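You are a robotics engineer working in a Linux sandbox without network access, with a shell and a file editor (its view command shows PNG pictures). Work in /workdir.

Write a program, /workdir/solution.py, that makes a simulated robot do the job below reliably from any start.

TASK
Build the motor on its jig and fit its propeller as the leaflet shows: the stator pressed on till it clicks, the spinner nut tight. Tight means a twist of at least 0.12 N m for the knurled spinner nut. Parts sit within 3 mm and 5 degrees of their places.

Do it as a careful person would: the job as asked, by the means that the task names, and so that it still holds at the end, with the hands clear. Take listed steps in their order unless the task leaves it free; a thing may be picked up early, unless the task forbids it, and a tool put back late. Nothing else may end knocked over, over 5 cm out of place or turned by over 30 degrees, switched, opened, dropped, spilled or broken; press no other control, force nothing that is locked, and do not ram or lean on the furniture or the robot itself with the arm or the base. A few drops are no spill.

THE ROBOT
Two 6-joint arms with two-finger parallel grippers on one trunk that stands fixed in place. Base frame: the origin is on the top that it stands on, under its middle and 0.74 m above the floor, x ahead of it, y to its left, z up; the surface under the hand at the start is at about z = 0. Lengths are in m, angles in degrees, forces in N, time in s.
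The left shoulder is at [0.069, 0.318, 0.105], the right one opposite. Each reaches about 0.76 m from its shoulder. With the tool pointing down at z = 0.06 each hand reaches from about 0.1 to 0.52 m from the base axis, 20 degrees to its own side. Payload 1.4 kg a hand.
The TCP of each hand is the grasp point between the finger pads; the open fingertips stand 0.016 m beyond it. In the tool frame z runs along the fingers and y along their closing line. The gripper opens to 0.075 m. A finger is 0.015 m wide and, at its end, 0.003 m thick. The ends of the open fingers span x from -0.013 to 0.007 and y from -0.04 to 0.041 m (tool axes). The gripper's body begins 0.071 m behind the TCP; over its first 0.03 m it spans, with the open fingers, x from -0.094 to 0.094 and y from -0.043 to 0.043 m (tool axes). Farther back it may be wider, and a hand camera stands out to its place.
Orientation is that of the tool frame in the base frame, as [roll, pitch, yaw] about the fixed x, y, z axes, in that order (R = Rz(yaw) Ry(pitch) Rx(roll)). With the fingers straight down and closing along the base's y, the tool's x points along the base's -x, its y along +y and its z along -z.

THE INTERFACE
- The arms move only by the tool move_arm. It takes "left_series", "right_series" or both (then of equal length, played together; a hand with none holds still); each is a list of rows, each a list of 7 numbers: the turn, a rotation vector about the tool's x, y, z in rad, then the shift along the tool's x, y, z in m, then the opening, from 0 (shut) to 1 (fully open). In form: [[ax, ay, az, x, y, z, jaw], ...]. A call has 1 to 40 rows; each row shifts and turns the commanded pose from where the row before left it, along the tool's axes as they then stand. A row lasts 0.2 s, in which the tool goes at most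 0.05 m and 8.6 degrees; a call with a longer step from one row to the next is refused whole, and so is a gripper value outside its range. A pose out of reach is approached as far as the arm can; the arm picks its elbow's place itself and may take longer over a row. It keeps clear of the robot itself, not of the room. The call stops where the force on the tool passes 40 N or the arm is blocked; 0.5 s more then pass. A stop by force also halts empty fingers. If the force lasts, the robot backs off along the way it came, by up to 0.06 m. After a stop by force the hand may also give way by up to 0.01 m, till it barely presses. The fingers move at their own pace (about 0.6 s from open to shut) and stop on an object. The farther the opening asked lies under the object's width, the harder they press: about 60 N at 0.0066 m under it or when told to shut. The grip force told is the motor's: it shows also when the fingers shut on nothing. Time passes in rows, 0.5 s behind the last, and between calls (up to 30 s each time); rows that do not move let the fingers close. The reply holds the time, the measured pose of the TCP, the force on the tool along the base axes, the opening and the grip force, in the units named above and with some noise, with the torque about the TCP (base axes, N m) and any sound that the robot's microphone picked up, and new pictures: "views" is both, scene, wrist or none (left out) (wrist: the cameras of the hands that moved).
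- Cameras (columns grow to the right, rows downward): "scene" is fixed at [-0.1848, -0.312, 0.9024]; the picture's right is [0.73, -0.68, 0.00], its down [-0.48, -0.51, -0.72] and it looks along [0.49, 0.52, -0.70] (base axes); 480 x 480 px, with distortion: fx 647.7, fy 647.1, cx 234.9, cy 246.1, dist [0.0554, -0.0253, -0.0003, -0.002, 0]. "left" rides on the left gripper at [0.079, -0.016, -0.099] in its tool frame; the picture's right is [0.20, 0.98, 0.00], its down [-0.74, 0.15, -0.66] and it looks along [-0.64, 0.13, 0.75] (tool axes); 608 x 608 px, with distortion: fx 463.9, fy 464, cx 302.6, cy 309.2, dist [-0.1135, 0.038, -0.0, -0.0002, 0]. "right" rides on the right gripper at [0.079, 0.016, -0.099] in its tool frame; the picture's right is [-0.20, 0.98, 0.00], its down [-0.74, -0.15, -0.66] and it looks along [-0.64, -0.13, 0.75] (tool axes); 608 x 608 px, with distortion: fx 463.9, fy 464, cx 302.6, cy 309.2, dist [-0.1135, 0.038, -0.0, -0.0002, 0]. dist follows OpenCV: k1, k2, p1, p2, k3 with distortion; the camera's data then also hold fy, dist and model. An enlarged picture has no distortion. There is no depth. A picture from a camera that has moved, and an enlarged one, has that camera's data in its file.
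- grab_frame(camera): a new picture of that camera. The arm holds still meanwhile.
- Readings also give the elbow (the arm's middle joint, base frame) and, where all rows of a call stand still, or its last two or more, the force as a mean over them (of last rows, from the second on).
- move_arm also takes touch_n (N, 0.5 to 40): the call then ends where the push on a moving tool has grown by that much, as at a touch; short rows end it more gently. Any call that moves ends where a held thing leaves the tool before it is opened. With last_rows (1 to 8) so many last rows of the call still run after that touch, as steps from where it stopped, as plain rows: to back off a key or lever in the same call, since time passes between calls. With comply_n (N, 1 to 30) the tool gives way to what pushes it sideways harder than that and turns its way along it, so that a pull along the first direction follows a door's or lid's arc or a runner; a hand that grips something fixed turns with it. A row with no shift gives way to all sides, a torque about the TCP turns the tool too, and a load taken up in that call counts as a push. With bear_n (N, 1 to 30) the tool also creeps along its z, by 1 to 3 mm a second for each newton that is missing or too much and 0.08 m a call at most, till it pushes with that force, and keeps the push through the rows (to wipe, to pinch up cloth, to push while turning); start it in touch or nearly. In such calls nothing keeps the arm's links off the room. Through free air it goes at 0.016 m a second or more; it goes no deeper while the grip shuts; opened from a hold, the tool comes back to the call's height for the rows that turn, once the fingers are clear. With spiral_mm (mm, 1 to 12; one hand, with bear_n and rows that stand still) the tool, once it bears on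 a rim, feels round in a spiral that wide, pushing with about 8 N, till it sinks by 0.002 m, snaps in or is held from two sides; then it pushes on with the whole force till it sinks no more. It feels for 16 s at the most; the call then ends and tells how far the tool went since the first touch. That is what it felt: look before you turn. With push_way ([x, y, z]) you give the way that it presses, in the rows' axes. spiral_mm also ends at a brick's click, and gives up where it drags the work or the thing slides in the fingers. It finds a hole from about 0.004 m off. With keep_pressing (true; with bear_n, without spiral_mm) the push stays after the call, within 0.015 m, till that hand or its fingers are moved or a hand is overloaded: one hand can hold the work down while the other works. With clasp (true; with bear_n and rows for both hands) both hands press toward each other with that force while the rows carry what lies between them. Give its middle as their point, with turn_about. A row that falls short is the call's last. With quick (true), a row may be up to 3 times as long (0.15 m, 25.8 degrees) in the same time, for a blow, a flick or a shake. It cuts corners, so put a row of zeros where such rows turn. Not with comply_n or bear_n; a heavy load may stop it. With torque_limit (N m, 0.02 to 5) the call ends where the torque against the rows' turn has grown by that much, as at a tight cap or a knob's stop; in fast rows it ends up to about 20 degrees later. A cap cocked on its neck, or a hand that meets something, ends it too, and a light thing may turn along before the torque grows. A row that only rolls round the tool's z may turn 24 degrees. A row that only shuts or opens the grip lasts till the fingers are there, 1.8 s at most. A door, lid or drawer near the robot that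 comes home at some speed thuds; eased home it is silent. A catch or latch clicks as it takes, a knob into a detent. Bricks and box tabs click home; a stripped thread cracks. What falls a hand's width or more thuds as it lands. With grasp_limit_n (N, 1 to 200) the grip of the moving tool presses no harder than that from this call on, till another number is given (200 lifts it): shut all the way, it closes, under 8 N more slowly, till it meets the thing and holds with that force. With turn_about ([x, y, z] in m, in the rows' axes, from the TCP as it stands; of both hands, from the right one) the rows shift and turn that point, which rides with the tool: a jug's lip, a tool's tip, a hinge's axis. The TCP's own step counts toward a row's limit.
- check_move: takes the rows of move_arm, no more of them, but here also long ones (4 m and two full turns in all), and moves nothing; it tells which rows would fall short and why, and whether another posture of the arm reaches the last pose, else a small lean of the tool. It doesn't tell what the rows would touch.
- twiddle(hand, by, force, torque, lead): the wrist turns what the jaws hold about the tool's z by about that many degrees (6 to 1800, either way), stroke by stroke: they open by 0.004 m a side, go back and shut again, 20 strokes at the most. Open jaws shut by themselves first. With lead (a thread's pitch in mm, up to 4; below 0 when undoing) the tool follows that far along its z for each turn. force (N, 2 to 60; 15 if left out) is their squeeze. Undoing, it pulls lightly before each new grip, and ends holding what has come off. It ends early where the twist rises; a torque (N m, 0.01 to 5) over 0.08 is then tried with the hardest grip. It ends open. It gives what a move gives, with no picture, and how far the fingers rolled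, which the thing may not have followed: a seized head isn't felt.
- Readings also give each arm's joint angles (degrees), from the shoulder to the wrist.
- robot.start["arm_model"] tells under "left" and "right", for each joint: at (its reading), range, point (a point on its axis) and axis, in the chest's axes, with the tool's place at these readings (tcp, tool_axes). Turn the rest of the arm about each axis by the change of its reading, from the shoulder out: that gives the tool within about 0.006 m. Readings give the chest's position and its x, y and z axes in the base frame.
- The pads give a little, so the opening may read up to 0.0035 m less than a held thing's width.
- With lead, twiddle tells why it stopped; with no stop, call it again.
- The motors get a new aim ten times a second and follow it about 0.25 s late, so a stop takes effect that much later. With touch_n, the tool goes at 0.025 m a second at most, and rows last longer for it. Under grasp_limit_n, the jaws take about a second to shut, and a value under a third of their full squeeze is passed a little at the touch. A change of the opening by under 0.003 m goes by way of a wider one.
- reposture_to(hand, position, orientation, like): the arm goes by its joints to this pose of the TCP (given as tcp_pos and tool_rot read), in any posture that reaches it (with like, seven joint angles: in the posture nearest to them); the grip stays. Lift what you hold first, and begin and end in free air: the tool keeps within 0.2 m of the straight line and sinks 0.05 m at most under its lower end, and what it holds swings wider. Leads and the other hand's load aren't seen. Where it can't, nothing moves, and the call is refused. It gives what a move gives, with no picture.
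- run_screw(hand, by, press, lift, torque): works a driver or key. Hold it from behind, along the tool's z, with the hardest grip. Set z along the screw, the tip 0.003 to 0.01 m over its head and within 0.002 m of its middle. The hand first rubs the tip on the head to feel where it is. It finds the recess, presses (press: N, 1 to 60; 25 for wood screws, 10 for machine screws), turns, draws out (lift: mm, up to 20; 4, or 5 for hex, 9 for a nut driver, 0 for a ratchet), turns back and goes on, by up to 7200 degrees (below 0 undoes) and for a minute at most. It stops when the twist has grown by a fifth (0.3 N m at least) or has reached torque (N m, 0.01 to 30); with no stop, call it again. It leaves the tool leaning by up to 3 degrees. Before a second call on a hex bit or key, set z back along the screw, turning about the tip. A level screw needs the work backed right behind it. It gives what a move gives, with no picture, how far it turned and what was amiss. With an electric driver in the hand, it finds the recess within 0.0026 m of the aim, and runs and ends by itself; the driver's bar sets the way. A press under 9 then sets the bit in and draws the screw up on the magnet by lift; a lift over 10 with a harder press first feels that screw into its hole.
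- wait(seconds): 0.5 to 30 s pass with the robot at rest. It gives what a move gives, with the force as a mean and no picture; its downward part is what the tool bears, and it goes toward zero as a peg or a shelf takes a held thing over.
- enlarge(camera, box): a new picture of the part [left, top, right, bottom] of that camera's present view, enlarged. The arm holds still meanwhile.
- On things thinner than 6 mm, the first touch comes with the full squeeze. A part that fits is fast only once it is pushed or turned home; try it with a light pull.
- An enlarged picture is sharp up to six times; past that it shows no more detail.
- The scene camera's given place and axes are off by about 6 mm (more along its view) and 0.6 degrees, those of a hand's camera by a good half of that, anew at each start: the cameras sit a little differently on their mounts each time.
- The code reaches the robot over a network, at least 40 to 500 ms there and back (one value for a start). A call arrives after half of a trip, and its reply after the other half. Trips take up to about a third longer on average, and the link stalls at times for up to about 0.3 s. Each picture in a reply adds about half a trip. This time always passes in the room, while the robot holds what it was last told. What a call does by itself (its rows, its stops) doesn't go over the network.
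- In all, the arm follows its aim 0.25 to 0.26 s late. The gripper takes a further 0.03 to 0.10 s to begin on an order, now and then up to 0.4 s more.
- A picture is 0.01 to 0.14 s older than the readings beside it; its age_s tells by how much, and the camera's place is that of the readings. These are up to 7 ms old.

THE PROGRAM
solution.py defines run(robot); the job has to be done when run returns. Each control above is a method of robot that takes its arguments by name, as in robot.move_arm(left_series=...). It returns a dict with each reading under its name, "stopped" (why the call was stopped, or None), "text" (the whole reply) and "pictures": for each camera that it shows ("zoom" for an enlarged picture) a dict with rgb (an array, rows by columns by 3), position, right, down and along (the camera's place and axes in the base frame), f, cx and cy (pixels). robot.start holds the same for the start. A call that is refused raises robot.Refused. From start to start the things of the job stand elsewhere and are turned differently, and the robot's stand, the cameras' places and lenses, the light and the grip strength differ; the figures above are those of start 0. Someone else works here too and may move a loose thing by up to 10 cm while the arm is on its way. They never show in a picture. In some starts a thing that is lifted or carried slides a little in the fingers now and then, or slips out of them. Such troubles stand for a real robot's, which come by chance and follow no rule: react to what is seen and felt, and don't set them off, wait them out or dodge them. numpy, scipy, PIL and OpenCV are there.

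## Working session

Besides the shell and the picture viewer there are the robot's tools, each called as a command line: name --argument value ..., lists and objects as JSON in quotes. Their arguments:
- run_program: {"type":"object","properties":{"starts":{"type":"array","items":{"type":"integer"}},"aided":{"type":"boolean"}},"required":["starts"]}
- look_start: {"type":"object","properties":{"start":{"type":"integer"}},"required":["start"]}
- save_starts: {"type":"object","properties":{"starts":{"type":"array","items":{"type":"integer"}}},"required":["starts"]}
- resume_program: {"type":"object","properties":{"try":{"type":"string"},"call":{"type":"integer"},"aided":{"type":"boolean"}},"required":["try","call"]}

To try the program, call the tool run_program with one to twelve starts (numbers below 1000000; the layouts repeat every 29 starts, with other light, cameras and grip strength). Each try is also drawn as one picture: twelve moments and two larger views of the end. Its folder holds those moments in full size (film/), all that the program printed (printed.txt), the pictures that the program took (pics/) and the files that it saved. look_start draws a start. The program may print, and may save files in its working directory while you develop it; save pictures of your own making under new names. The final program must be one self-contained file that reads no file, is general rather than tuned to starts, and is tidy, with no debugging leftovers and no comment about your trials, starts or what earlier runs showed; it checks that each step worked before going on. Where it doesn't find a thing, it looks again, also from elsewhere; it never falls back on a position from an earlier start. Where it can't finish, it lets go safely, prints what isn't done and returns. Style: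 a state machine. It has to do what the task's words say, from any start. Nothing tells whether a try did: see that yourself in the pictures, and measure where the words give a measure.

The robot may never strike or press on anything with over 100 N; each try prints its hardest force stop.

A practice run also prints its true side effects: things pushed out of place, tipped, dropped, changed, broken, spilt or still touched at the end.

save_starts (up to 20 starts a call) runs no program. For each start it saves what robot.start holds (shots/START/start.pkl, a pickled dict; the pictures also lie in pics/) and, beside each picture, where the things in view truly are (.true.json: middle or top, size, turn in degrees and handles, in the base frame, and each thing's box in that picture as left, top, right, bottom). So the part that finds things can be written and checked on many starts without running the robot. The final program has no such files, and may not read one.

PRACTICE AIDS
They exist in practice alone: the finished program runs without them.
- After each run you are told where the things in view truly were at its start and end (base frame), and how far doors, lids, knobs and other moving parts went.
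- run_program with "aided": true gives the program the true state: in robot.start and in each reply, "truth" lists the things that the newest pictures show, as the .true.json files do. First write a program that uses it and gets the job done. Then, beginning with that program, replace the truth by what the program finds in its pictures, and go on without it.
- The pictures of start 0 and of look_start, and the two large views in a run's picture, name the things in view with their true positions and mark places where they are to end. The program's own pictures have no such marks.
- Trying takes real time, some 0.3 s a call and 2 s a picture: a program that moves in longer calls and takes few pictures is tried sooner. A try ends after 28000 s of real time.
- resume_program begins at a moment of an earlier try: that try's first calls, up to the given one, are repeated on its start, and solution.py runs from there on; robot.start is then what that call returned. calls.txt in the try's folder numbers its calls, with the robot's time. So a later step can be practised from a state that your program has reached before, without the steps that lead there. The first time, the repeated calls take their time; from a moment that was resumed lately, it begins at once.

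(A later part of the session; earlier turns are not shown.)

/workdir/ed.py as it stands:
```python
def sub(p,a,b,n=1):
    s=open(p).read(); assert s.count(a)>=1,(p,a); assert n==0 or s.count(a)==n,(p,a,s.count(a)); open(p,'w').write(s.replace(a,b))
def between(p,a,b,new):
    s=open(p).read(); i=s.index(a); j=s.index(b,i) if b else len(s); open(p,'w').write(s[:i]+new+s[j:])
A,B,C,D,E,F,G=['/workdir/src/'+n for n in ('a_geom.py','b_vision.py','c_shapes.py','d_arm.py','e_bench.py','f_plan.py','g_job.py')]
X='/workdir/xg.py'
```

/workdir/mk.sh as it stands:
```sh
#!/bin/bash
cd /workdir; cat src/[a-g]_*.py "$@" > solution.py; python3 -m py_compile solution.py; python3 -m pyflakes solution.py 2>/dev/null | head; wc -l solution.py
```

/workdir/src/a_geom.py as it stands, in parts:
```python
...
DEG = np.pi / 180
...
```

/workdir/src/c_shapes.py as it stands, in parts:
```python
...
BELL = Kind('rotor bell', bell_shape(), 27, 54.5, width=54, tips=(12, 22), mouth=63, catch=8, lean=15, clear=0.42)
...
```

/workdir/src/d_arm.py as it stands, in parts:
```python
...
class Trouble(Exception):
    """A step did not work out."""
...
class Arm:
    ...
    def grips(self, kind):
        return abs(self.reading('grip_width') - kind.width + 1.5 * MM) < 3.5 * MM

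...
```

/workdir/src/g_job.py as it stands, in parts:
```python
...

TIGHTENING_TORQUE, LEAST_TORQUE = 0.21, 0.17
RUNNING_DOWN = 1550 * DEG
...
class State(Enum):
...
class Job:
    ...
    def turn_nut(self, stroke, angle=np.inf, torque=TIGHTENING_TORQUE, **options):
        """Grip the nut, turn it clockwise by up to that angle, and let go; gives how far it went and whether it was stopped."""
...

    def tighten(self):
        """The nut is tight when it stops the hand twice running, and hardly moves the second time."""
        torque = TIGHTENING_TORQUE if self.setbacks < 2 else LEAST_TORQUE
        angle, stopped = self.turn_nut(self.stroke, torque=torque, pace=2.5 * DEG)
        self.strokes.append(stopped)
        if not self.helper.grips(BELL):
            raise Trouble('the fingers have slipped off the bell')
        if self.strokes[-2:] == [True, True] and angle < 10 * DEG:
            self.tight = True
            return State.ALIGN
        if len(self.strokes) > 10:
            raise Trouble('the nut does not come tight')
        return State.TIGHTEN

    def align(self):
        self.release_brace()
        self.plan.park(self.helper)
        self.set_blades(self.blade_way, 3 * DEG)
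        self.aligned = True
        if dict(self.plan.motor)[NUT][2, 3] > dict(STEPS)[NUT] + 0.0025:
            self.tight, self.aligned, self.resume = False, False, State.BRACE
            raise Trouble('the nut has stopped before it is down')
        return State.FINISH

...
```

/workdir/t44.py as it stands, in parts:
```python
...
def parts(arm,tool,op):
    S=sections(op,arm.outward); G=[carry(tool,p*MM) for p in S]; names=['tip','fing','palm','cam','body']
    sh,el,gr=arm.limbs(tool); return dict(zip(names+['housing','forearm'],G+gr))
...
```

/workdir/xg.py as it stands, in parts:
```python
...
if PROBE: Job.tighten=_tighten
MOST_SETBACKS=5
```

```bash
cd /workdir && for p in "028_start38 324.0" "029_start37 321.3" "032_start46 507.7" "033_start74 327.9" "033_start74 407.1" "028_start31 797.1" "028_start39 682.7"; do set -- $p; echo "## $p"; grep -v " about \|route" runs/$1/out.txt | grep -B7 -A9 "^ *$2 !!" | cut -c1-170; done
```

```text
## 028_start38 324.0
 304.9    #87 stator [304.7 614.1   2.6] tilt [ 1.1 -1.4] yaw 11.7 sup 0.9 moved [ 1.4 -2.4  0.8]
 307.4    #88 stator [304.6 614.1   2.8] tilt [ 1.1 -1.5] yaw 11.8 sup 0.92 moved [-0.   0.1  0.1]
 316.7    #89 stator [305.2 614.4   2.7] tilt [ 1.  -1.6] yaw 11.7 sup 0.91 moved [ 0.5  0.2 -0.1]
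 319.9    closed [-0.5 -0.  19.1] w 43.4 58.8
 321.4    #90 stator [303.2 611.1  13.5] tilt [ 1.6 -0.8] yaw 11.5 sup 0.91 moved [-0.7 -0.6  0.1]
 321.4 == FIT stator
 324.0    reply left stopped in row 7 (left hand): the held thing left the tool; the commanded pose is now the measured one F [-1.2 -2.1 -0.5] T [-0.02, 0.04, -0.03] roll
 324.0 !! TROUBLE FIT the left arm was stopped: stopped in row 7 (left hand): the held thing left the tool; the commanded pose is now the measured one 
 324.0 == RECOVER stator
 327.8 == CHECK stator
 332.8    #91 jig with the foot [235.7 198.4   0.6] tilt [-0.1 -0.2] yaw -1.5 sup 0.67 moved [-1.3  0.5  0.2]
 332.8    #92 stator [237.6 197.5  45.2] tilt [ 0.  -0.2] yaw -16.2 sup 0.27 moved [ 2.  -0.7 -1.4]
 332.8    #93 stator [237.  197.8  51.6] tilt [ 0.2 -0.1] yaw -1.5 sup 0.22 moved [ 1.4 -0.3 -0. ]
 332.8    #94 stator [233.2 198.7  55.8] tilt [ 0.2 -0. ] yaw -0.6 sup 0.19 moved [-2.4  0.5 -0.7]
 332.8    #95 stator [235.8 198.3  61.6] tilt [-1.   1.2] yaw 6.8 sup 0.2 moved [0.3 0.2 0. ]
 337.8    #96 jig with the foot [235.3 198.3  -0. ] tilt [ 0.  -0.3] yaw -1.6 sup 0.67 moved [-0.4 -0.1 -0.6]
 337.8    #97 stator [236.8 199.4  44.7] tilt [-0.1 -0.7] yaw -1.5 sup 0.25 moved [ 1.5  1.3 -1.3]
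## 029_start37 321.3
 302.1    #70 brass spacer [369.  112.7  13.4] tilt [ 0.2 -1.4] yaw 0.0 sup 0.9 moved [-0.2 -3.   2.1]
 304.0    #71 brass spacer [368.9 112.4  13.5] tilt [ 0.2 -1.2] yaw 0.0 sup 0.9 moved [-0.1 -0.3  0. ]
 312.2    #72 brass spacer [369.  112.6  13.3] tilt [ 0.3 -1.3] yaw 0.0 sup 0.9 moved [ 0.1  0.2 -0.1]
 314.2    closed [ 0.1 -0.  19.4] w 17.4 52.1
 315.6    #73 brass spacer [368.  113.9  25.3] tilt [ 1.  -1.1] yaw 0.0 sup 0.97 moved [-0.   0.1 -0.1]
 315.6 == RELAY brass spacer
 321.3    reply left stopped in row 16 (left hand): the held thing left the tool; the commanded pose is now the measured one F [-0.1 -0.1  0.8] T [0.0, -0.02, 0.01] roll 
 321.3 !! TROUBLE RELAY the left arm was stopped: stopped in row 16 (left hand): the held thing left the tool; the commanded pose is now the measured one 
 321.3 == RECOVER brass spacer
 324.7 == FIND brass spacer
 327.5 == FIND brass spacer
 327.5 == INSPECT brass spacer
 327.5    grasp by right direct True roll 0 lean 0 strip None
 338.9    #76 brass spacer [248.9  19.    1.6] tilt [ 0.1 -1.1] yaw -0.0 sup 0.88 moved [ 0.1 -0.5  0.8]
 338.9    grasp by right direct True roll 0 lean 0 strip None
 338.9 == GRASP brass spacer
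 343.4    #77 brass spacer [249.9  17.2   2.1] tilt [ 0.5 -0.4] yaw -0.0 sup 0.94 moved [ 1.  -1.8  0.5]
## 032_start46 507.7
 488.0    #146 propeller [ 387.4 -217.8   13.2] tilt [0.3 1. ] yaw 0.0 sup 0.87 moved [0.2 0.5 0.1]
 491.0    #147 propeller [ 387.2 -216.8   12.8] tilt [0.4 0.8] yaw 0.0 sup 0.88 moved [-0.2  1.  -0.4]
 493.2    closed [-0.3 -0.8 18. ] w 20.6 51.9
 494.6    #148 propeller [ 384.2 -218.1   23.2] tilt [1.2 0.9] yaw 0.0 sup 0.93 moved [-0.  -0.4  0.6]
 494.6 == RELAY propeller
 503.3    #149 propeller [178.8  60.5  73.7] tilt [-0.3  0.3] yaw 21.8 sup 0.93 moved [ 0.1 -0.1  0.1]
 507.7    reply right stopped in row 1 (right hand): the held thing left the tool; the commanded pose is now the measured one F [-1.  -1.9 -0.1] T [0.01, -0.01, -0.04] ro
 507.7 !! TROUBLE RELAY the right arm was stopped: stopped in row 1 (right hand): the held thing left the tool; the commanded pose is now the measured one 
 507.7 == RECOVER propeller
 511.2 == FIND propeller
 515.9 == FIND propeller
 515.9 == INSPECT propeller
 515.9    grasp by left direct True roll -5 lean 3 strip 
 525.9    #152 propeller [180.   56.    0.8] tilt [-0.2  0.8] yaw 22.2 sup 0.95 moved [ 4.  -1.1 -7.7]
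 525.9    blades [179.4  56.2   2.7] [-2.9 -0. ] 21.6
 525.9    grasp by left direct True roll -5 lean 3 strip 
 525.9 == GRASP propeller
## 033_start74 327.9
 306.9    #88 bearing [369.3 260.6  13. ] tilt [ 0.4 -0.7] yaw -0.0 sup 0.97 moved [ 0.1 -0.3 -0.1]
 309.0    closed [ 1.2  0.  17.7] w 17.7 58.3
 310.4    #89 bearing [367.  260.5  25.8] tilt [-0.1 -0.6] yaw 0.1 sup 0.94 moved [ 0.2 -0.4  0.5]
 310.4 == RELAY bearing
 319.5    #90 bearing [120.1 -39.1  74. ] tilt [ 0.4 -0.5] yaw -169.9 sup 0.95 moved [-0.  0. -0.]
 323.0    #91 bearing [158.5 -19.   72.6] tilt [ 0.2 -0.5] yaw -162.7 sup 0.93 moved [ 0. -0. -0.]
 327.9    reply left stopped in row 4 (left hand): the held thing left the tool; the commanded pose is now the measured one F [-0.3  1.6 -1.1] T [-0.04, 0.03, -0.05] roll
 327.9 !! TROUBLE RELAY the left arm was stopped: stopped in row 4 (left hand): the held thing left the tool; the commanded pose is now the measured one 
 327.9 == RECOVER bearing
 331.1 == FIND bearing
 335.2 == FIND bearing
 335.2 == INSPECT bearing
 335.2    grasp by right direct True roll 0 lean 0 strip None
 346.1    #94 bearing [158.1 -14.8   1.4] tilt [ 0.1 -1.1] yaw 0.0 sup 0.96 moved [-0.8  1.4 -3.5]
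 346.1    grasp by right direct True roll 0 lean 0 strip None
 346.1 == GRASP bearing
 350.1    #95 bearing [158.5 -15.4   1. ] tilt [-0.6 -0.5] yaw 0.0 sup 0.98 moved [ 0.4 -0.7 -0.4]
## 033_start74 407.1
 395.7    #110 stator [189.9 302.   -0.2] tilt [ 0.5 -0.5] yaw 0.2 sup 0.91 moved [ 0.7 -1.4  1. ]
 397.5    #111 stator [190.1 302.2  -0. ] tilt [ 0.6 -0.5] yaw 0.3 sup 0.91 moved [0.2 0.1 0.2]
 399.4    #112 stator [189.8 302.4   0.1] tilt [ 0.5 -0.5] yaw 0.3 sup 0.91 moved [-0.3  0.2  0.1]
 401.9    closed [ 1.  -0.3 19.1] w 43.8 57.9
 403.3    #113 stator [187.3 303.2  13.9] tilt [ 1.1 -0.5] yaw 0.6 sup 0.91 moved [ 0.   0.2 -0. ]
 403.3 == RELAY stator
 407.1    reply left stopped in row 7 (left hand): the held thing left the tool; the commanded pose is now the measured one F [ 0.6 -0.2  0.9] T [0.0, -0.03, 0.06] roll -
 407.1 !! TROUBLE RELAY the left arm was stopped: stopped in row 7 (left hand): the held thing left the tool; the commanded pose is now the measured one 
 407.1 == RECOVER stator
 410.5 == FIND stator
 416.6 == FIND stator
 420.0 == FIND stator
 420.0 == INSPECT stator
 420.0    grasp by left direct False roll 60 lean -3 strip 
 424.1    #117 stator [183.1 302.3  -0.7] tilt [ 0.6 -0.5] yaw -3.2 sup 0.67 moved [ 0.5  2.1 -0.9]
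 424.1    grasp by left direct False roll 60 lean -3 strip 
 424.1 == GRASP stator
## 028_start31 797.1
 788.3    #271 rotor bell [333.6 -50.5  37.1] tilt [1.7 3.7] yaw -23.1 sup 0.83 moved [ 0.  -0.1  0. ]
 788.3 REL spinner nut [-0.1 -0.7 93.5] [ 1.  -1.1] yaw 25.2 hold [ 2.4  0.1 21.3] [-1.3  1.1] lag [-2.7 -2.   1. ] F [3.1, 2.5, 4.5]
 788.3 !! TROUBLE FIT the spinner nut does not slip on 
 788.3 == RECOVER spinner nut
 792.4 == RELAY spinner nut
 795.4    reply right heard: pop F [ 8.8 -3.5 10.8] T [-0.1, -0.59, 0.07] roll -19.1
 797.1    reply right heard: snap | stopped in row 4 (right hand): the held thing left the tool; the commanded pose is now the measured one F [ 1.   0.1 -0.3] T [-0.01, 0
 797.1 !! TROUBLE RELAY the right arm was stopped: stopped in row 4 (right hand): the held thing left the tool; the commanded pose is now the measured one 
 797.1 == RECOVER spinner nut
 800.5 == FIND spinner nut
 803.2 == FIND spinner nut
 806.4 == FIND spinner nut
 818.4 == FIND spinner nut
 823.8 == FIND spinner nut
 835.8 == FIND spinner nut
 835.8 == INSPECT spinner nut
 835.8    grasp by right direct True roll 0 lean 6 strip 
## 028_start39 682.7
 682.7    #172 rotor bell [214.8 -58.3  10. ] tilt [-27.    9.7] yaw -25.4 sup 0.23 moved [-1.8 -6.3 -3.4]
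 682.7    #173 rotor bell [206.4 -56.9  17.5] tilt [-16.7   8.5] yaw -1.2 sup 0.26 moved [-6.8 -4.3  6. ]
 682.7    #174 rotor bell [209.5 -58.    9.7] tilt [-2.8 10.5] yaw -7.9 sup 0.29 moved [-0.3 -4.9 -0.6]
 682.7    #175 rotor bell [202.8 -59.   15.9] tilt [12.7 15.5] yaw 11.0 sup 0.29 moved [-0.4 -4.9  5.6]
 682.7    #176 rotor bell [196.2 -60.4  13.2] tilt [25.5 17.1] yaw -30.9 sup 0.26 moved [-3.5 -5.7  1.9]
 682.7    #177 rotor bell [197.3 -60.6  12.5] tilt [34.8 17.8] yaw -5.2 sup 0.23 moved [ 1.1 -5.4 -0.8]
 682.7    #178 rotor bell [192.7 -60.   21.2] tilt [44.1 19.2] yaw -32.6 sup 0.27 moved [-0.4 -4.4  5.1]
 682.7 !! TROUBLE GRASP the rotor bell is not to be seen between the fingers 
 682.7 == RECOVER rotor bell
 689.5 == RELAY rotor bell
 696.3    #179 rotor bell [142.6  17.5  73.4] tilt [-0.4  0.4] yaw 53.2 sup 0.24 moved [ 3.  -2.1 -1.2]
 696.3    #180 rotor bell [144.2  17.2  72.5] tilt [ 2.3 -1.8] yaw 58.9 sup 0.34 moved [ 4.6 -2.4 -2.1]
 696.3    #181 rotor bell [148.2  30.3  78.6] tilt [-13.6 -40.3] yaw 55.2 sup 0.25 moved [ 4.2 -1.1 -3.8]
 696.3    #182 rotor bell [146.7  24.5  79. ] tilt [ -9.9 -32. ] yaw 57.1 sup 0.22 moved [ 3.9 -4.4 -0.1]
 696.3    #183 rotor bell [146.4  23.4  80.8] tilt [ -6.1 -21.2] yaw 61.2 sup 0.25 moved [ 4.9 -2.6  4. ]
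 696.3    #184 rotor bell [145.1  21.7  72.9] tilt [-0.3 -9.5] yaw 63.0 sup 0.28 moved [ 4.6 -1.  -2.4]
 696.3    #185 rotor bell [142.4  12.6  73.9] tilt [ 2.8 10.9] yaw 54.7 sup 0.26 moved [ 3.7 -3.7 -0.5]
```

```bash
cd /workdir && python3 - <<'EOF'
exec(open('ed.py').read())
sub(G,"TIGHTENING_TORQUE, LEAST_TORQUE = 0.21, 0.17","TIGHTENING_TORQUE, FIRM_TORQUE, LEAST_TORQUE = 0.21, 0.26, 0.17")
between(G,"    def tighten(self):","    def align(self):",'''    def tighten(self):
        """The nut is tight when it stops the hand twice running, and hardly moves the second time."""
        torque = LEAST_TORQUE if self.setbacks >= 2 else FIRM_TORQUE if sum(self.strokes) == 1 == self.strokes[-1] else TIGHTENING_TORQUE
        angle, stopped = self.turn_nut(self.stroke, torque=torque, pace=2.5 * DEG)
        self.strokes.append(stopped)
        if not self.helper.grips(BELL):
            raise Trouble('the fingers have slipped off the bell')
        if self.strokes[-2:] == [True, True] and angle < 10 * DEG:
            self.tight = True
            return State.ALIGN
        if len(self.strokes) > 15:
            raise Trouble('the nut does not come tight')
        return State.TIGHTEN

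''')
sub(G,"""        torque = LEAST_TORQUE if self.setbacks >= 2 else FIRM_TORQUE if sum(self.strokes) == 1 == self.strokes[-1] else TIGHTENING_TORQUE
""","""        torque = TIGHTENING_TORQUE if self.setbacks < 2 else LEAST_TORQUE
        if self.strokes.count(True) == 1 and self.strokes[-1]:
            torque += 0.05
""")
sub(G,"TIGHTENING_TORQUE, FIRM_TORQUE, LEAST_TORQUE = 0.21, 0.26, 0.17","TIGHTENING_TORQUE, LEAST_TORQUE = 0.21, 0.17")
sub(X,"PROBE=1","PROBE=0")
sub(X,"MOST_SETBACKS=5","MOST_SETBACKS=7")
EOF
cat > t49.py <<'EOF'
import re,sys,glob,collections,numpy as np
rel=collections.defaultdict(list); sup=collections.defaultdict(list); st=collections.defaultdict(list)
for d in sorted(sum((glob.glob(f'runs/{r}_*') for r in sys.argv[1:]),[])):
    t=open(d+'/out.txt').read(); parts=re.split(r'\n *[\d.]+ == ',t); c=collections.Counter()
    for p in parts[1:]:
        head=p.split('\n')[0]; s,k=head.split(' ',1); c[s]+=1
        if s=='FIT': rel[k].append(p.count(' REL '))
        if s in('GRASP','INSPECT','GAUGE'):
            for n,v in re.findall(r'#\d+ ([a-z ]+) \[.*sup ([\d.]+)',p): sup[s+' '+n].append(float(v))
        if s in('FIT','CHECK','BRACE','SCREW','TIGHTEN','ALIGN'):
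            for n,v in re.findall(r'#\d+ ([a-z ]+) \[.*sup ([\d.]+)',p):
                if s!='CHECK' or n!=k: sup[s+' '+n+(' /'+k if 'jig' in n else '')].append(float(v))
        if s=='CHECK': sup['CHECK best '+k].append(max([float(v) for n,v in re.findall(r'#\d+ ([a-z ]+) \[.*sup ([\d.]+)',p) if n==k] or [0]))
    print(d[5:],' '.join(f'{k[:3]}{v}' for k,v in c.items()),'TROUBLES',t.count('TROUBLE'))
for k,v in rel.items(): print(k,sorted(v))
for k,v in sorted(sup.items()): print(f'{k:45s}',len(v),np.round(np.percentile(v,[0,2,10,50]),2))
EOF
python3 t49.py 033 034
```

```text
033_start47 SCO3 GAU1 SUR3 FIN9 INS9 GRA9 FIT9 CHE9 SCR8 BRA1 TIG3 ALI1 FIN1 TROUBLES 0
033_start48 SCO3 GAU1 SUR13 FIN9 INS10 GRA10 FIT9 CHE9 REL1 SCR8 BRA1 TIG3 ALI1 FIN1 TROUBLES 0
033_start63 SCO3 GAU1 SUR4 FIN9 INS12 GRA12 FIT9 CHE9 REL3 SCR8 BRA1 TIG3 ALI1 FIN1 TROUBLES 0
033_start71 SCO3 GAU1 SUR11 FIN9 INS9 GRA9 FIT9 CHE9 SCR8 BRA1 TIG3 ALI1 FIN1 TROUBLES 0
033_start74 SCO3 GAU1 SUR4 FIN14 INS15 GRA15 FIT9 CHE9 REL6 REC2 SCR8 BRA1 TIG4 ALI1 FIN1 TROUBLES 2
033_start87 SCO3 GAU1 SUR4 FIN9 INS9 GRA9 FIT9 CHE9 SCR8 BRA1 TIG2 ALI1 FIN1 TROUBLES 0
034_start59 SCO3 GAU1 SUR13 FIN11 INS12 GRA12 FIT9 CHE9 REL3 SCR8 BRA1 TIG4 ALI1 FIN1 TROUBLES 0
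034_start60 SCO3 GAU1 SUR3 FIN9 INS13 GRA13 FIT9 CHE9 REL4 SCR8 BRA1 TIG10 ALI1 FIN1 TROUBLES 0
034_start61 SCO3 GAU1 SUR4 FIN9 INS9 GRA9 FIT9 CHE9 SCR8 BRA1 TIG5 ALI1 FIN1 TROUBLES 0
034_start62 SCO3 GAU1 SUR4 FIN13 INS13 GRA13 FIT9 CHE9 REL4 SCR8 BRA1 TIG5 ALI1 FIN1 TROUBLES 0
034_start64 SCO3 GAU1 SUR5 FIN9 INS12 GRA12 FIT9 CHE9 REL3 SCR8 BRA1 TIG5 ALI1 FIN1 TROUBLES 0
034_start65 SCO3 GAU1 SUR4 FIN9 INS11 GRA11 FIT9 CHE9 REL2 SCR8 BRA1 TIG5 ALI1 FIN1 TROUBLES 0
034_start67 SCO3 GAU1 SUR4 FIN9 INS9 GRA9 FIT9 CHE9 SCR8 BRA1 TIG4 ALI1 FIN1 TROUBLES 0
034_start68 SCO3 GAU1 SUR2 FIN9 INS11 GRA11 FIT9 CHE9 REL2 SCR8 BRA1 TIG5 ALI1 FIN1 TROUBLES 0
motor foot [4, 4, 4, 4, 4, 4, 4, 4, 4, 4, 5, 5, 6, 8]
bearing [3, 3, 3, 3, 3, 3, 3, 3, 3, 3, 3, 3, 3, 3, 3, 3, 3, 3, 3, 3, 3, 3, 3, 4, 4, 4, 4, 4]
brass spacer [3, 3, 3, 3, 3, 3, 3, 3, 3, 4, 4, 5, 5, 5]
stator [5, 5, 5, 5, 5, 5, 5, 5, 8, 8, 8, 8, 8, 8]
rotor bell [4, 4, 4, 4, 4, 4, 4, 4, 4, 4, 4, 4, 4, 5]
propeller [4, 4, 4, 4, 4, 4, 4, 4, 4, 4, 5, 5, 5, 5]
red washer [4, 4, 4, 4, 4, 4, 4, 4, 4, 4, 4, 4, 4, 7]
spinner nut [4, 4, 4, 4, 4, 4, 4, 4, 4, 4, 4, 4, 4, 4]
ALIGN jig with the foot /spinner nut          28 [0.49 0.5  0.53 0.65]
ALIGN rotor bell                              28 [0.55 0.56 0.59 0.7 ]
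ALIGN spinner nut                             71 [0.8  0.81 0.84 0.87]
BRACE jig with the foot /spinner nut          26 [0.58 0.58 0.59 0.67]
BRACE motor                                   44 [0.57 0.59 0.62 0.69]
BRACE rotor bell                              26 [0.61 0.61 0.63 0.72]
BRACE spinner nut                             63 [0.81 0.83 0.84 0.87]
CHECK best bearing                            28 [0.75 0.75 0.77 0.88]
CHECK best brass spacer                       14 [0.8  0.81 0.82 0.88]
CHECK best motor foot                         14 [0.75 0.75 0.75 0.81]
CHECK best propeller                          14 [0.66 0.67 0.7  0.78]
CHECK best red washer                         14 [0.88 0.89 0.92 0.94]
CHECK best rotor bell                         14 [0.8  0.8  0.8  0.84]
CHECK best spinner nut                        14 [0.82 0.83 0.84 0.86]
CHECK best stator                             14 [0.76 0.76 0.77 0.8 ]
CHECK jig /motor foot                         14 [0.64 0.66 0.72 0.82]
CHECK jig with the foot /bearing              28 [0.68 0.69 0.71 0.76]
CHECK jig with the foot /brass spacer         14 [0.7  0.7  0.71 0.77]
CHECK jig with the foot /propeller            14 [0.59 0.59 0.61 0.66]
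CHECK jig with the foot /red washer           14 [0.7  0.7  0.72 0.77]
CHECK jig with the foot /rotor bell           14 [0.48 0.49 0.5  0.55]
CHECK jig with the foot /spinner nut          14 [0.49 0.51 0.59 0.66]
CHECK jig with the foot /stator               14 [0.61 0.62 0.65 0.72]
CHECK rotor bell                              42 [0.51 0.52 0.53 0.64]
FIT bearing                                   89 [0.83 0.85 0.89 0.94]
FIT brass spacer                              50 [0.73 0.76 0.87 0.98]
FIT jig /motor foot                           64 [0.7  0.72 0.78 0.83]
FIT jig with the foot /bearing                89 [0.67 0.67 0.69 0.77]
FIT jig with the foot /brass spacer           50 [0.67 0.67 0.68 0.76]
FIT jig with the foot /propeller              60 [0.68 0.69 0.74 0.81]
FIT jig with the foot /red washer             59 [0.67 0.68 0.69 0.8 ]
FIT jig with the foot /rotor bell             57 [0.65 0.65 0.68 0.74]
FIT jig with the foot /spinner nut            56 [0.54 0.55 0.62 0.73]
FIT jig with the foot /stator                 88 [0.6  0.61 0.64 0.7 ]
FIT motor foot                                64 [0.31 0.35 0.72 0.84]
FIT propeller                                 60 [0.74 0.76 0.8  0.84]
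FIT red washer                                59 [0.94 0.94 0.96 0.98]
FIT rotor bell                                260 [0.48 0.58 0.67 0.78]
FIT spinner nut                               70 [0.87 0.88 0.89 0.91]
FIT stator                                    88 [0.79 0.8  0.83 0.88]
GAUGE jig                                     70 [0.59 0.68 0.73 0.8 ]
GRASP bearing                                 160 [0.91 0.93 0.95 0.97]
GRASP brass spacer                            86 [0.75 0.78 0.89 0.94]
GRASP motor foot                              56 [0.81 0.83 0.86 0.92]
GRASP propeller                               69 [0.78 0.81 0.82 0.85]
GRASP red washer                              74 [0.9  0.91 0.92 0.95]
GRASP rotor bell                              60 [0.76 0.77 0.77 0.81]
GRASP spinner nut                             61 [0.8  0.82 0.85 0.89]
GRASP stator                                  64 [0.81 0.83 0.86 0.89]
INSPECT bearing                               39 [0.81 0.86 0.91 0.94]
INSPECT brass spacer                          21 [0.88 0.88 0.89 0.93]
INSPECT motor foot                            14 [0.8  0.81 0.83 0.87]
INSPECT propeller                             16 [0.82 0.83 0.86 0.88]
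INSPECT red washer                            18 [0.93 0.93 0.94 0.96]
INSPECT rotor bell                            15 [0.81 0.81 0.81 0.85]
INSPECT spinner nut                           15 [0.66 0.69 0.77 0.82]
INSPECT stator                                16 [0.67 0.68 0.76 0.86]
SCREW spinner nut                             128 [0.76 0.83 0.86 0.89]
TIGHTEN spinner nut                           134 [0.78 0.81 0.86 0.93]
```

```bash
cd /workdir && ./mk.sh xg.py
```

```text
2463 solution.py
```

run_program --starts '[20,21,22,23,24,25,26,27,28,69,70,73]'

```text
start 20: the program ran to its end; ended at 1394 s after 720 calls; force stops 0; side effects: none; picture: runs/035_start20/film.png
truly, at the start (base frame, m): motor foot middle [0.233, 0.526, 0.014], turned 146.0 degrees; ball bearing middle [0.368, 0.563, 0.017], turned -90.0 degrees; ball bearing middle [0.371, 0.475, 0.008], turned -87.0 degrees; brass spacer middle [0.368, 0.511, 0.018], turned -90.0 degrees; rotor bell middle [0.448, 0.215, 0.027], turned 156.0 degrees; black propeller middle [0.388, -0.02, 0.019], turned -90.0 degrees; red washer middle [0.368, 0.407, 0.017], turned -90.0 degrees; copper wound stator middle [0.193, 0.245, 0.007], turned 132.0 degrees; knurled spinner nut middle [0.566, -0.041, 0.013], turned -104.0 degrees; sticky notes middle [0.658, -0.22, 0.005], turned -78.0 degrees; ear defenders middle [0.618, 0.73, 0.041], turned -70.0 degrees
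truly, at the end (base frame, m): motor foot middle [0.328, 0.25, 0.049], turned 0.0 degrees; rotor bell middle [0.328, 0.251, 0.064], turned -113.0 degrees; black propeller middle [0.328, 0.251, 0.077], turned 91.0 degrees; red washer middle [0.328, 0.251, 0.084], turned -99.0 degrees; copper wound stator middle [0.328, 0.25, 0.053], turned -153.0 degrees; knurled spinner nut middle [0.328, 0.251, 0.1], turned 61.0 degrees; leaflet middle [0.616, 0.289, 0.133], turned -92.0 degrees
GRASP: the fingers did not close on the spinner nut
The motor is built and its nut is tight.

start 21: the program did not end by itself; ended at 103 s after 59 calls; force stops 0; side effects: none; picture: runs/035_start21/film.png
truly, at the start (base frame, m): motor foot middle [0.153, 0.096, 0.014], turned -56.0 degrees; ball bearing middle [0.365, 0.246, 0.008], turned -93.0 degrees; ball bearing middle [0.368, 0.159, 0.017], turned -90.0 degrees; brass spacer middle [0.368, 0.211, 0.018], turned -90.0 degrees; rotor bell middle [0.412, -0.052, 0.027], turned -51.0 degrees; black propeller middle [0.388, -0.32, 0.019], turned -90.0 degrees; red washer middle [0.368, 0.107, 0.017], turned -90.0 degrees; copper wound stator middle [0.174, -0.123, 0.007], turned 14.0 degrees; knurled spinner nut middle [0.126, -0.223, 0.013], turned 143.0 degrees; ear defenders middle [0.618, 0.43, 0.041], turned -70.0 degrees; leaflet middle [0.621, -0.009, 0.133], turned -89.0 degrees
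truly, at the end (base frame, m): motor foot middle [0.153, 0.096, 0.014], turned -56.0 degrees; ball bearing middle [0.365, 0.246, 0.008], turned -93.0 degrees; ball bearing middle [0.368, 0.159, 0.017], turned -90.0 degrees; brass spacer middle [0.368, 0.211, 0.018], turned -90.0 degrees; rotor bell middle [0.412, -0.052, 0.027], turned -51.0 degrees; black propeller middle [0.388, -0.32, 0.019], turned -90.0 degrees; red washer middle [0.368, 0.107, 0.017], turned -90.0 degrees; copper wound stator middle [0.174, -0.123, 0.007], turned 14.0 degrees; knurled spinner nut middle [0.126, -0.223, 0.013], turned 143.0 degrees

start 22: the program ran to its end; ended at 1481 s after 814 calls; force stops 0; side effects: none; picture: runs/035_start22/film.png
truly, at the start (base frame, m): motor foot middle [0.199, 0.55, 0.014], turned -117.0 degrees; ball bearing middle [0.318, 0.563, 0.017], turned -90.0 degrees; ball bearing middle [0.316, 0.471, 0.013], turned -95.0 degrees; brass spacer middle [0.318, 0.511, 0.018], turned -90.0 degrees; rotor bell middle [0.259, 0.026, 0.028], turned -103.0 degrees; black propeller middle [0.338, -0.02, 0.019], turned -90.0 degrees; red washer middle [0.318, 0.407, 0.017], turned -90.0 degrees; copper wound stator middle [0.15, 0.414, 0.007], turned 84.0 degrees; knurled spinner nut middle [0.289, -0.113, 0.013], turned 1.0 degrees; sticky notes middle [0.608, -0.22, 0.005], turned -78.0 degrees; leaflet middle [0.491, 0.303, 0.133], turned -97.0 degrees; ear defenders middle [0.568, 0.73, 0.041], turned -70.0 degrees
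truly, at the end (base frame, m): motor foot middle [0.278, 0.25, 0.049], turned 180.0 degrees; rotor bell middle [0.277, 0.251, 0.064], turned 175.0 degrees; black propeller middle [0.278, 0.251, 0.077], turned -90.0 degrees; red washer middle [0.278, 0.251, 0.084], turned 107.0 degrees; copper wound stator middle [0.278, 0.25, 0.053], turned 64.0 degrees; knurled spinner nut middle [0.277, 0.251, 0.1], turned 152.0 degrees; leaflet middle [0.491, 0.303, 0.133], turned -97.0 degrees; sticky notes middle [0.608, -0.22, 0.005], turned -78.0 degrees
FIT: the rotor bell does not go home
The motor is built and its nut is tight.

start 23: the program ran to its end; ended at 741 s after 382 calls; force stops 0; side effects: motor bearing1 on the floor; picture: runs/035_start23/film.png
truly, at the start (base frame, m): motor foot middle [0.28, 0.515, 0.014], turned -160.0 degrees; ball bearing middle [0.368, 0.613, 0.017], turned -90.0 degrees; ball bearing middle [0.365, 0.521, 0.013], turned -96.0 degrees; brass spacer middle [0.368, 0.561, 0.018], turned -90.0 degrees; rotor bell middle [0.251, 0.225, 0.027], turned -131.0 degrees; black propeller middle [0.388, 0.03, 0.019], turned -90.0 degrees; red washer middle [0.368, 0.457, 0.017], turned -90.0 degrees; copper wound stator middle [0.447, 0.458, 0.007], turned -124.0 degrees; sticky notes middle [0.658, -0.17, 0.005], turned -78.0 degrees; ear defenders middle [0.618, 0.78, 0.041], turned -70.0 degrees
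truly, at the end (base frame, m): motor foot middle [0.328, 0.3, 0.049], turned 180.0 degrees; brass spacer middle [0.328, 0.299, 0.053], turned 177.0 degrees; rotor bell middle [0.251, 0.225, 0.027], turned -131.0 degrees; black propeller middle [0.388, 0.03, 0.019], turned -90.0 degrees; red washer middle [0.368, 0.457, 0.017], turned -90.0 degrees; copper wound stator middle [0.447, 0.458, 0.007], turned -124.0 degrees; knurled spinner nut middle [0.184, 0.178, 0.013], turned 87.0 degrees
GRASP: the motor foot is not to be seen where it should be
RELAY: the left arm was stopped: stopped in row 11 (left hand): the held thing left the tool; the commanded pose is now the measured one
FIND: the bearing is not to be found
Not done: fit the bearing, fit the stator, fit the rotor bell, fit the propeller, fit the red washer, fit the spinner nut, tighten the nut, set the propeller square

start 24: the program ran to its end; ended at 1035 s after 488 calls; force stops 0; side effects: none; picture: runs/035_start24/film.png
truly, at the start (base frame, m): motor foot middle [0.239, 0.393, 0.014], turned -88.0 degrees; ball bearing middle [0.368, 0.363, 0.017], turned -90.0 degrees; ball bearing middle [0.368, 0.259, 0.017], turned -90.0 degrees; brass spacer middle [0.371, 0.327, 0.013], turned -89.0 degrees; rotor bell middle [0.22, -0.129, 0.028], turned 48.0 degrees; black propeller middle [0.388, -0.22, 0.019], turned -90.0 degrees; red washer middle [0.371, 0.221, 0.012], turned -84.0 degrees; copper wound stator middle [0.213, 0.033, 0.007], turned -56.0 degrees; ear defenders middle [0.618, 0.53, 0.041], turned -70.0 degrees; leaflet middle [0.526, 0.011, 0.133], turned -93.0 degrees; sticky notes middle [0.658, -0.42, 0.005], turned -78.0 degrees
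truly, at the end (base frame, m): motor foot middle [0.328, 0.05, 0.049], turned -180.0 degrees; ball bearing middle [0.328, 0.049, 0.06], turned -41.0 degrees; rotor bell middle [0.22, -0.129, 0.028], turned 48.0 degrees; black propeller middle [0.388, -0.22, 0.019], turned -90.0 degrees; red washer middle [0.371, 0.221, 0.012], turned -84.0 degrees; copper wound stator middle [0.328, 0.05, 0.053], turned -39.0 degrees; knurled spinner nut middle [0.214, -0.347, 0.013], turned -172.0 degrees
FIND: the rotor bell is not to be found
Not done: fit the rotor bell, fit the propeller, fit the red washer, fit the spinner nut, tighten the nut, set the propeller square

start 25: the program ran to its end; ended at 1351 s after 778 calls; force stops 1, the hardest at 46 N; side effects: none; picture: runs/035_start25/film.png
truly, at the start (base frame, m): motor foot middle [0.495, 0.491, 0.014], turned 69.0 degrees; ball bearing middle [0.368, 0.563, 0.017], turned -90.0 degrees; ball bearing middle [0.364, 0.447, 0.013], turned -87.0 degrees; brass spacer middle [0.372, 0.495, 0.013], turned -92.0 degrees; rotor bell middle [0.242, 0.203, 0.027], turned -27.0 degrees; black propeller middle [0.388, -0.02, 0.019], turned -90.0 degrees; red washer middle [0.368, 0.407, 0.017], turned -90.0 degrees; copper wound stator middle [0.181, 0.487, 0.007], turned 78.0 degrees; knurled spinner nut middle [0.427, 0.046, 0.013], turned 4.0 degrees; sticky notes middle [0.658, -0.22, 0.005], turned -78.0 degrees; ear defenders middle [0.618, 0.73, 0.041], turned -70.0 degrees
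truly, at the end (base frame, m): motor foot middle [0.328, 0.25, 0.049], turned 0.0 degrees; rotor bell middle [0.328, 0.25, 0.064], turned -24.0 degrees; black propeller middle [0.328, 0.25, 0.077], turned -11.0 degrees; red washer middle [0.384, 0.406, 0.01], turned -90.0 degrees; copper wound stator middle [0.328, 0.25, 0.053], turned 8.0 degrees; knurled spinner nut middle [0.427, 0.046, 0.013], turned 4.0 degrees
GRASP: the rotor bell is not to be seen between the fingers
GRASP: the fingers did not close on the rotor bell
GRASP: the rotor bell is not to be seen between the fingers
GRASP: the red washer is not to be seen between the fingers
RELAY: the left arm was stopped: stopped in row 3 (left hand): the force on the tool passed its limit at 46 N (the readings are from after the stop); the commanded pose is now the measured one
GRASP: the red washer is not to be seen where it should be
GRASP: the red washer is not to be seen where it should be
FIND: the red washer is not to be found
Not done: fit the red washer, fit the spinner nut, tighten the nut, set the propeller square

start 26: the program ran to its end; ended at 1391 s after 805 calls; force stops 0; side effects: none; picture: runs/035_start26/film.png
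truly, at the start (base frame, m): motor foot middle [0.216, 0.378, 0.014], turned -68.0 degrees; ball bearing middle [0.368, 0.463, 0.017], turned -90.0 degrees; ball bearing middle [0.371, 0.372, 0.012], turned -86.0 degrees; brass spacer middle [0.368, 0.411, 0.018], turned -90.0 degrees; rotor bell middle [0.439, 0.069, 0.027], turned -179.0 degrees; black propeller middle [0.388, -0.12, 0.019], turned -90.0 degrees; red washer middle [0.368, 0.307, 0.017], turned -90.0 degrees; copper wound stator middle [0.206, 0.244, 0.007], turned -156.0 degrees; knurled spinner nut middle [0.277, 0.058, 0.013], turned -113.0 degrees; sticky notes middle [0.658, -0.32, 0.005], turned -78.0 degrees; leaflet middle [0.629, 0.059, 0.133], turned -82.0 degrees; ear defenders middle [0.618, 0.63, 0.041], turned -70.0 degrees
truly, at the end (base frame, m): motor foot middle [0.328, 0.15, 0.049], turned 180.0 degrees; rotor bell middle [0.328, 0.151, 0.064], turned 151.0 degrees; black propeller middle [0.329, 0.151, 0.077], turned -90.0 degrees; red washer middle [0.329, 0.151, 0.084], turned 112.0 degrees; copper wound stator middle [0.328, 0.15, 0.053], turned 156.0 degrees; knurled spinner nut middle [0.328, 0.151, 0.1], turned -85.0 degrees; ear defenders middle [0.618, 0.63, 0.041], turned -70.0 degrees
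The motor is built and its nut is tight.

start 27: the program did not end by itself; ended at 72 s after 46 calls; force stops 0; side effects: none; picture: runs/035_start27/film.png
truly, at the start (base frame, m): motor foot middle [0.171, 0.229, 0.014], turned 55.0 degrees; ball bearing middle [0.369, 0.347, 0.008], turned -95.0 degrees; ball bearing middle [0.368, 0.259, 0.017], turned -90.0 degrees; brass spacer middle [0.37, 0.295, 0.014], turned -88.0 degrees; rotor bell middle [0.205, -0.008, 0.027], turned -57.0 degrees; black propeller middle [0.388, -0.22, 0.019], turned -90.0 degrees; red washer middle [0.368, 0.207, 0.017], turned -90.0 degrees; copper wound stator middle [0.358, -0.044, 0.007], turned 64.0 degrees; knurled spinner nut middle [0.443, -0.249, 0.013], turned 5.0 degrees; ear defenders middle [0.618, 0.53, 0.041], turned -70.0 degrees; sticky notes middle [0.658, -0.42, 0.005], turned -78.0 degrees; leaflet middle [0.581, 0.017, 0.133], turned -75.0 degrees
truly, at the end (base frame, m): motor foot middle [0.171, 0.229, 0.014], turned 55.0 degrees; ball bearing middle [0.369, 0.347, 0.008], turned -95.0 degrees; ball bearing middle [0.368, 0.259, 0.017], turned -90.0 degrees; brass spacer middle [0.37, 0.295, 0.014], turned -88.0 degrees; rotor bell middle [0.205, -0.008, 0.027], turned -57.0 degrees; black propeller middle [0.388, -0.22, 0.019], turned -90.0 degrees; copper wound stator middle [0.358, -0.044, 0.007], turned 64.0 degrees; knurled spinner nut middle [0.443, -0.249, 0.013], turned 5.0 degrees; leaflet middle [0.581, 0.017, 0.133], turned -75.0 degrees

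start 28: the program did not end by itself; ended at 128 s after 73 calls; force stops 0; side effects: none; picture: runs/035_start28/film.png
truly, at the start (base frame, m): motor foot middle [0.155, 0.023, 0.014], turned -38.0 degrees; ball bearing middle [0.368, 0.263, 0.017], turned -90.0 degrees; ball bearing middle [0.371, 0.171, 0.013], turned -83.0 degrees; brass spacer middle [0.368, 0.211, 0.018], turned -90.0 degrees; rotor bell middle [0.424, 0.027, 0.027], turned 119.0 degrees; black propeller middle [0.388, -0.32, 0.019], turned -90.0 degrees; red washer middle [0.366, 0.12, 0.012], turned -102.0 degrees; copper wound stator middle [0.262, 0.132, 0.007], turned 32.0 degrees; knurled spinner nut middle [0.328, -0.187, 0.013], turned 168.0 degrees; ear defenders middle [0.618, 0.43, 0.041], turned -70.0 degrees; leaflet middle [0.63, -0.048, 0.133], turned -97.0 degrees
truly, at the end (base frame, m): motor foot middle [0.155, 0.023, 0.014], turned -38.0 degrees; ball bearing middle [0.368, 0.263, 0.017], turned -90.0 degrees; ball bearing middle [0.371, 0.171, 0.013], turned -83.0 degrees; brass spacer middle [0.368, 0.211, 0.018], turned -90.0 degrees; rotor bell middle [0.424, 0.027, 0.027], turned 119.0 degrees; black propeller middle [0.388, -0.32, 0.019], turned -90.0 degrees; red washer middle [0.366, 0.12, 0.012], turned -102.0 degrees; copper wound stator middle [0.262, 0.132, 0.007], turned 32.0 degrees; knurled spinner nut middle [0.328, -0.187, 0.013], turned 168.0 degrees

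start 69: the program ran to its end; ended at 1388 s after 864 calls; force stops 0; side effects: none; picture: runs/035_start69/film.png
truly, at the start (base frame, m): motor foot middle [0.196, 0.121, 0.014], turned -6.0 degrees; ball bearing middle [0.368, 0.363, 0.017], turned -90.0 degrees; ball bearing middle [0.368, 0.259, 0.017], turned -90.0 degrees; brass spacer middle [0.366, 0.328, 0.009], turned -89.0 degrees; rotor bell middle [0.229, -0.259, 0.027], turned -62.0 degrees; black propeller middle [0.388, -0.22, 0.019], turned -90.0 degrees; red washer middle [0.368, 0.207, 0.017], turned -90.0 degrees; copper wound stator middle [0.181, -0.073, 0.007], turned -11.0 degrees; knurled spinner nut middle [0.331, -0.161, 0.013], turned 61.0 degrees; ear defenders middle [0.618, 0.53, 0.041], turned -70.0 degrees; sticky notes middle [0.658, -0.42, 0.005], turned -78.0 degrees; leaflet middle [0.584, 0.01, 0.133], turned -101.0 degrees
truly, at the end (base frame, m): motor foot middle [0.328, 0.05, 0.049], turned 0.0 degrees; rotor bell middle [0.328, 0.051, 0.064], turned 10.0 degrees; black propeller middle [0.329, 0.051, 0.077], turned -90.0 degrees; red washer middle [0.328, 0.051, 0.084], turned -104.0 degrees; copper wound stator middle [0.328, 0.05, 0.053], turned 22.0 degrees; knurled spinner nut middle [0.328, 0.051, 0.1], turned 156.0 degrees; ear defenders middle [0.618, 0.53, 0.041], turned -70.0 degrees
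GRASP: the stator is not to be seen where it should be
The motor is built and its nut is tight.

start 70: the program ran to its end; ended at 1333 s after 656 calls; force stops 0; side effects: none; picture: runs/035_start70/film.png
truly, at the start (base frame, m): motor foot middle [0.226, 0.574, 0.014], turned -36.0 degrees; ball bearing middle [0.368, 0.513, 0.017], turned -90.0 degrees; ball bearing middle [0.368, 0.409, 0.017], turned -90.0 degrees; brass spacer middle [0.368, 0.461, 0.018], turned -90.0 degrees; rotor bell middle [0.445, -0.006, 0.027], turned 91.0 degrees; black propeller middle [0.388, -0.07, 0.019], turned -90.0 degrees; red washer middle [0.368, 0.357, 0.017], turned -90.0 degrees; copper wound stator middle [0.228, 0.314, 0.007], turned 146.0 degrees; leaflet middle [0.604, 0.158, 0.133], turned -87.0 degrees; sticky notes middle [0.658, -0.27, 0.005], turned -78.0 degrees
truly, at the end (base frame, m): motor foot middle [0.328, 0.2, 0.049], turned 180.0 degrees; rotor bell middle [0.329, 0.201, 0.064], turned -168.0 degrees; black propeller middle [0.329, 0.201, 0.077], turned 91.0 degrees; red washer middle [0.329, 0.202, 0.084], turned -90.0 degrees; copper wound stator middle [0.328, 0.2, 0.053], turned 79.0 degrees; knurled spinner nut middle [0.329, 0.201, 0.1], turned -96.0 degrees; leaflet middle [0.604, 0.158, 0.133], turned -87.0 degrees
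The motor is built and its nut is tight.

start 73: the program did not end by itself; ended at 120 s after 64 calls; force stops 0; side effects: none; picture: runs/035_start73/film.png
truly, at the start (base frame, m): motor foot middle [0.162, 0.478, 0.014], turned -179.0 degrees; ball bearing middle [0.318, 0.513, 0.017], turned -90.0 degrees; ball bearing middle [0.318, 0.409, 0.017], turned -90.0 degrees; brass spacer middle [0.318, 0.461, 0.018], turned -90.0 degrees; rotor bell middle [0.105, -0.03, 0.027], turned -161.0 degrees; black propeller middle [0.338, -0.07, 0.019], turned -90.0 degrees; red washer middle [0.318, 0.357, 0.017], turned -90.0 degrees; copper wound stator middle [0.14, 0.379, 0.007], turned -123.0 degrees; knurled spinner nut middle [0.401, 0.112, 0.013], turned -29.0 degrees; sticky notes middle [0.608, -0.27, 0.005], turned -78.0 degrees; ear defenders middle [0.568, 0.68, 0.041], turned -70.0 degrees; leaflet middle [0.555, 0.105, 0.133], turned -88.0 degrees
truly, at the end (base frame, m): motor foot middle [0.162, 0.478, 0.014], turned -179.0 degrees; ball bearing middle [0.318, 0.513, 0.017], turned -90.0 degrees; ball bearing middle [0.318, 0.409, 0.017], turned -90.0 degrees; brass spacer middle [0.318, 0.461, 0.018], turned -90.0 degrees; rotor bell middle [0.105, -0.03, 0.027], turned -161.0 degrees; black propeller middle [0.338, -0.07, 0.019], turned -90.0 degrees; red washer middle [0.318, 0.357, 0.017], turned -90.0 degrees; copper wound stator middle [0.14, 0.379, 0.007], turned -123.0 degrees; knurled spinner nut middle [0.401, 0.112, 0.013], turned -29.0 degrees; sticky notes middle [0.608, -0.27, 0.005], turned -78.0 degrees; leaflet middle [0.555, 0.105, 0.133], turned -88.0 degrees; ear defenders middle [0.568, 0.68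, 0.041], turned -70.0 degrees
```

```bash
cd /workdir; dmesg 2>/dev/null | grep -i "oom\|killed" | tail -5; for s in 21 27 28 73; do tail -2 runs/035_start$s/out.txt | cut -c1-150; cat runs/035_start$s/printed.txt | tail -3; done; echo; grep -v " about \|route" runs/035_start23/out.txt | sed -n '/== CHECK brass/,/TROUBLE RELAY/p' | cut -c1-200
```

```text
  95.1 == SURVEY motor foot
  95.1    route left 0 stops to [180.5  21.7 251.6] crowd 0.0 slack 3.1
  70.7    #11 about left [43. 30.  0. 70. 78. 89.  1.] leaflet True jig[326  47]0.81
  70.7    #12 jig [325.9  47.2  -0.1] tilt [ 0.3 -0.1] yaw -1.2 sup 0.84 moved [ 0.  0. -0.]
 118.8 == SURVEY motor foot
 118.8    route left 0 stops to [ 98.5 -15.3 268.9] crowd 0.03 slack 3.0
 112.3    route left 0 stops to [314.1 389.1 294.4] crowd 0.0 slack 2.9
 117.3    route right 0 stops to [ 293.9 -239.   231.4] crowd 0.0 slack 3.2

 441.5 == CHECK brass spacer
 443.9    #84 jig with the foot [322.5 296.5   0.2] tilt [-0.3 -0.3] yaw 0.5 sup 0.79 moved [-0.   1.   0.6]
 443.9    #85 brass spacer [323.  296.1  47.9] tilt [-0.1  0.4] yaw 0.5 sup 0.84 moved [ 0.8 -0.2 -1.3]
 443.9    #86 brass spacer [321.  296.   53.7] tilt [-12.3  -4.9] yaw -0.3 sup 0.72 moved [-1.2 -0.3 -0.5]
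 443.9    #87 brass spacer [319.6 295.8  59.8] tilt [ 1.3 -0.1] yaw 0.5 sup 0.77 moved [-2.5 -0.4  0.5]
 443.9    #88 brass spacer [320.3 295.9  65.6] tilt [-0.6  0.9] yaw 0.5 sup 0.43 moved [-1.8 -0.4  1.4]
 443.9 == FIND bearing
 451.7 == FIND bearing
 457.1 == FIND bearing
 461.1 == FIND bearing
 466.1 == FIND bearing
 472.1 == FIND bearing
 472.1 == INSPECT bearing
 472.1    grasp by left direct True roll 53 lean 0 strip 1.5557816231230728
 472.1    viewpoint cost right 6.5
 479.9    #95 bearing [359.7 518.4  12.7] tilt [-8.5 33.6] yaw 5.5 sup 0.93 moved [ 0.1 -1.7  2.2]
 479.9    grasp by left direct False roll 54 lean 0 strip 1.56343981244249
 479.9 == GRASP bearing
 485.8    #96 bearing [359.3 520.4  12.9] tilt [-8.7 33.4] yaw 5.5 sup 0.8 moved [-0.4  2.   0.2]
 488.6    #97 bearing [359.5 520.3  12.6] tilt [-8.9 34.2] yaw 5.6 sup 0.78 moved [ 0.2 -0.1 -0.4]
 504.4    #98 bearing [360.3 519.   12.1] tilt [-8.5 33.5] yaw 5.5 sup 0.78 moved [ 0.9 -1.3 -0.5]
 507.3    closed [ 2.9  0.  14.7] w 18.1 53.0
 508.9    #99 bearing [358.3 516.7  22.4] tilt [-9.2 33.6] yaw 5.6 sup 0.55 moved [0.5 0.1 0.3]
 508.9 == RELAY bearing
 513.8    reply left heard: thud | stopped in row 11 (left hand): the held thing left the tool; the commanded pose is now the measured one F [-2.3 -1.8 -1. ] T [0.03, 0.0, 0.04] roll 33.7
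 513.8 !! TROUBLE RELAY the left arm was stopped: stopped in row 11 (left hand): the held thing left the tool; the commanded pose is now the measured one 
```

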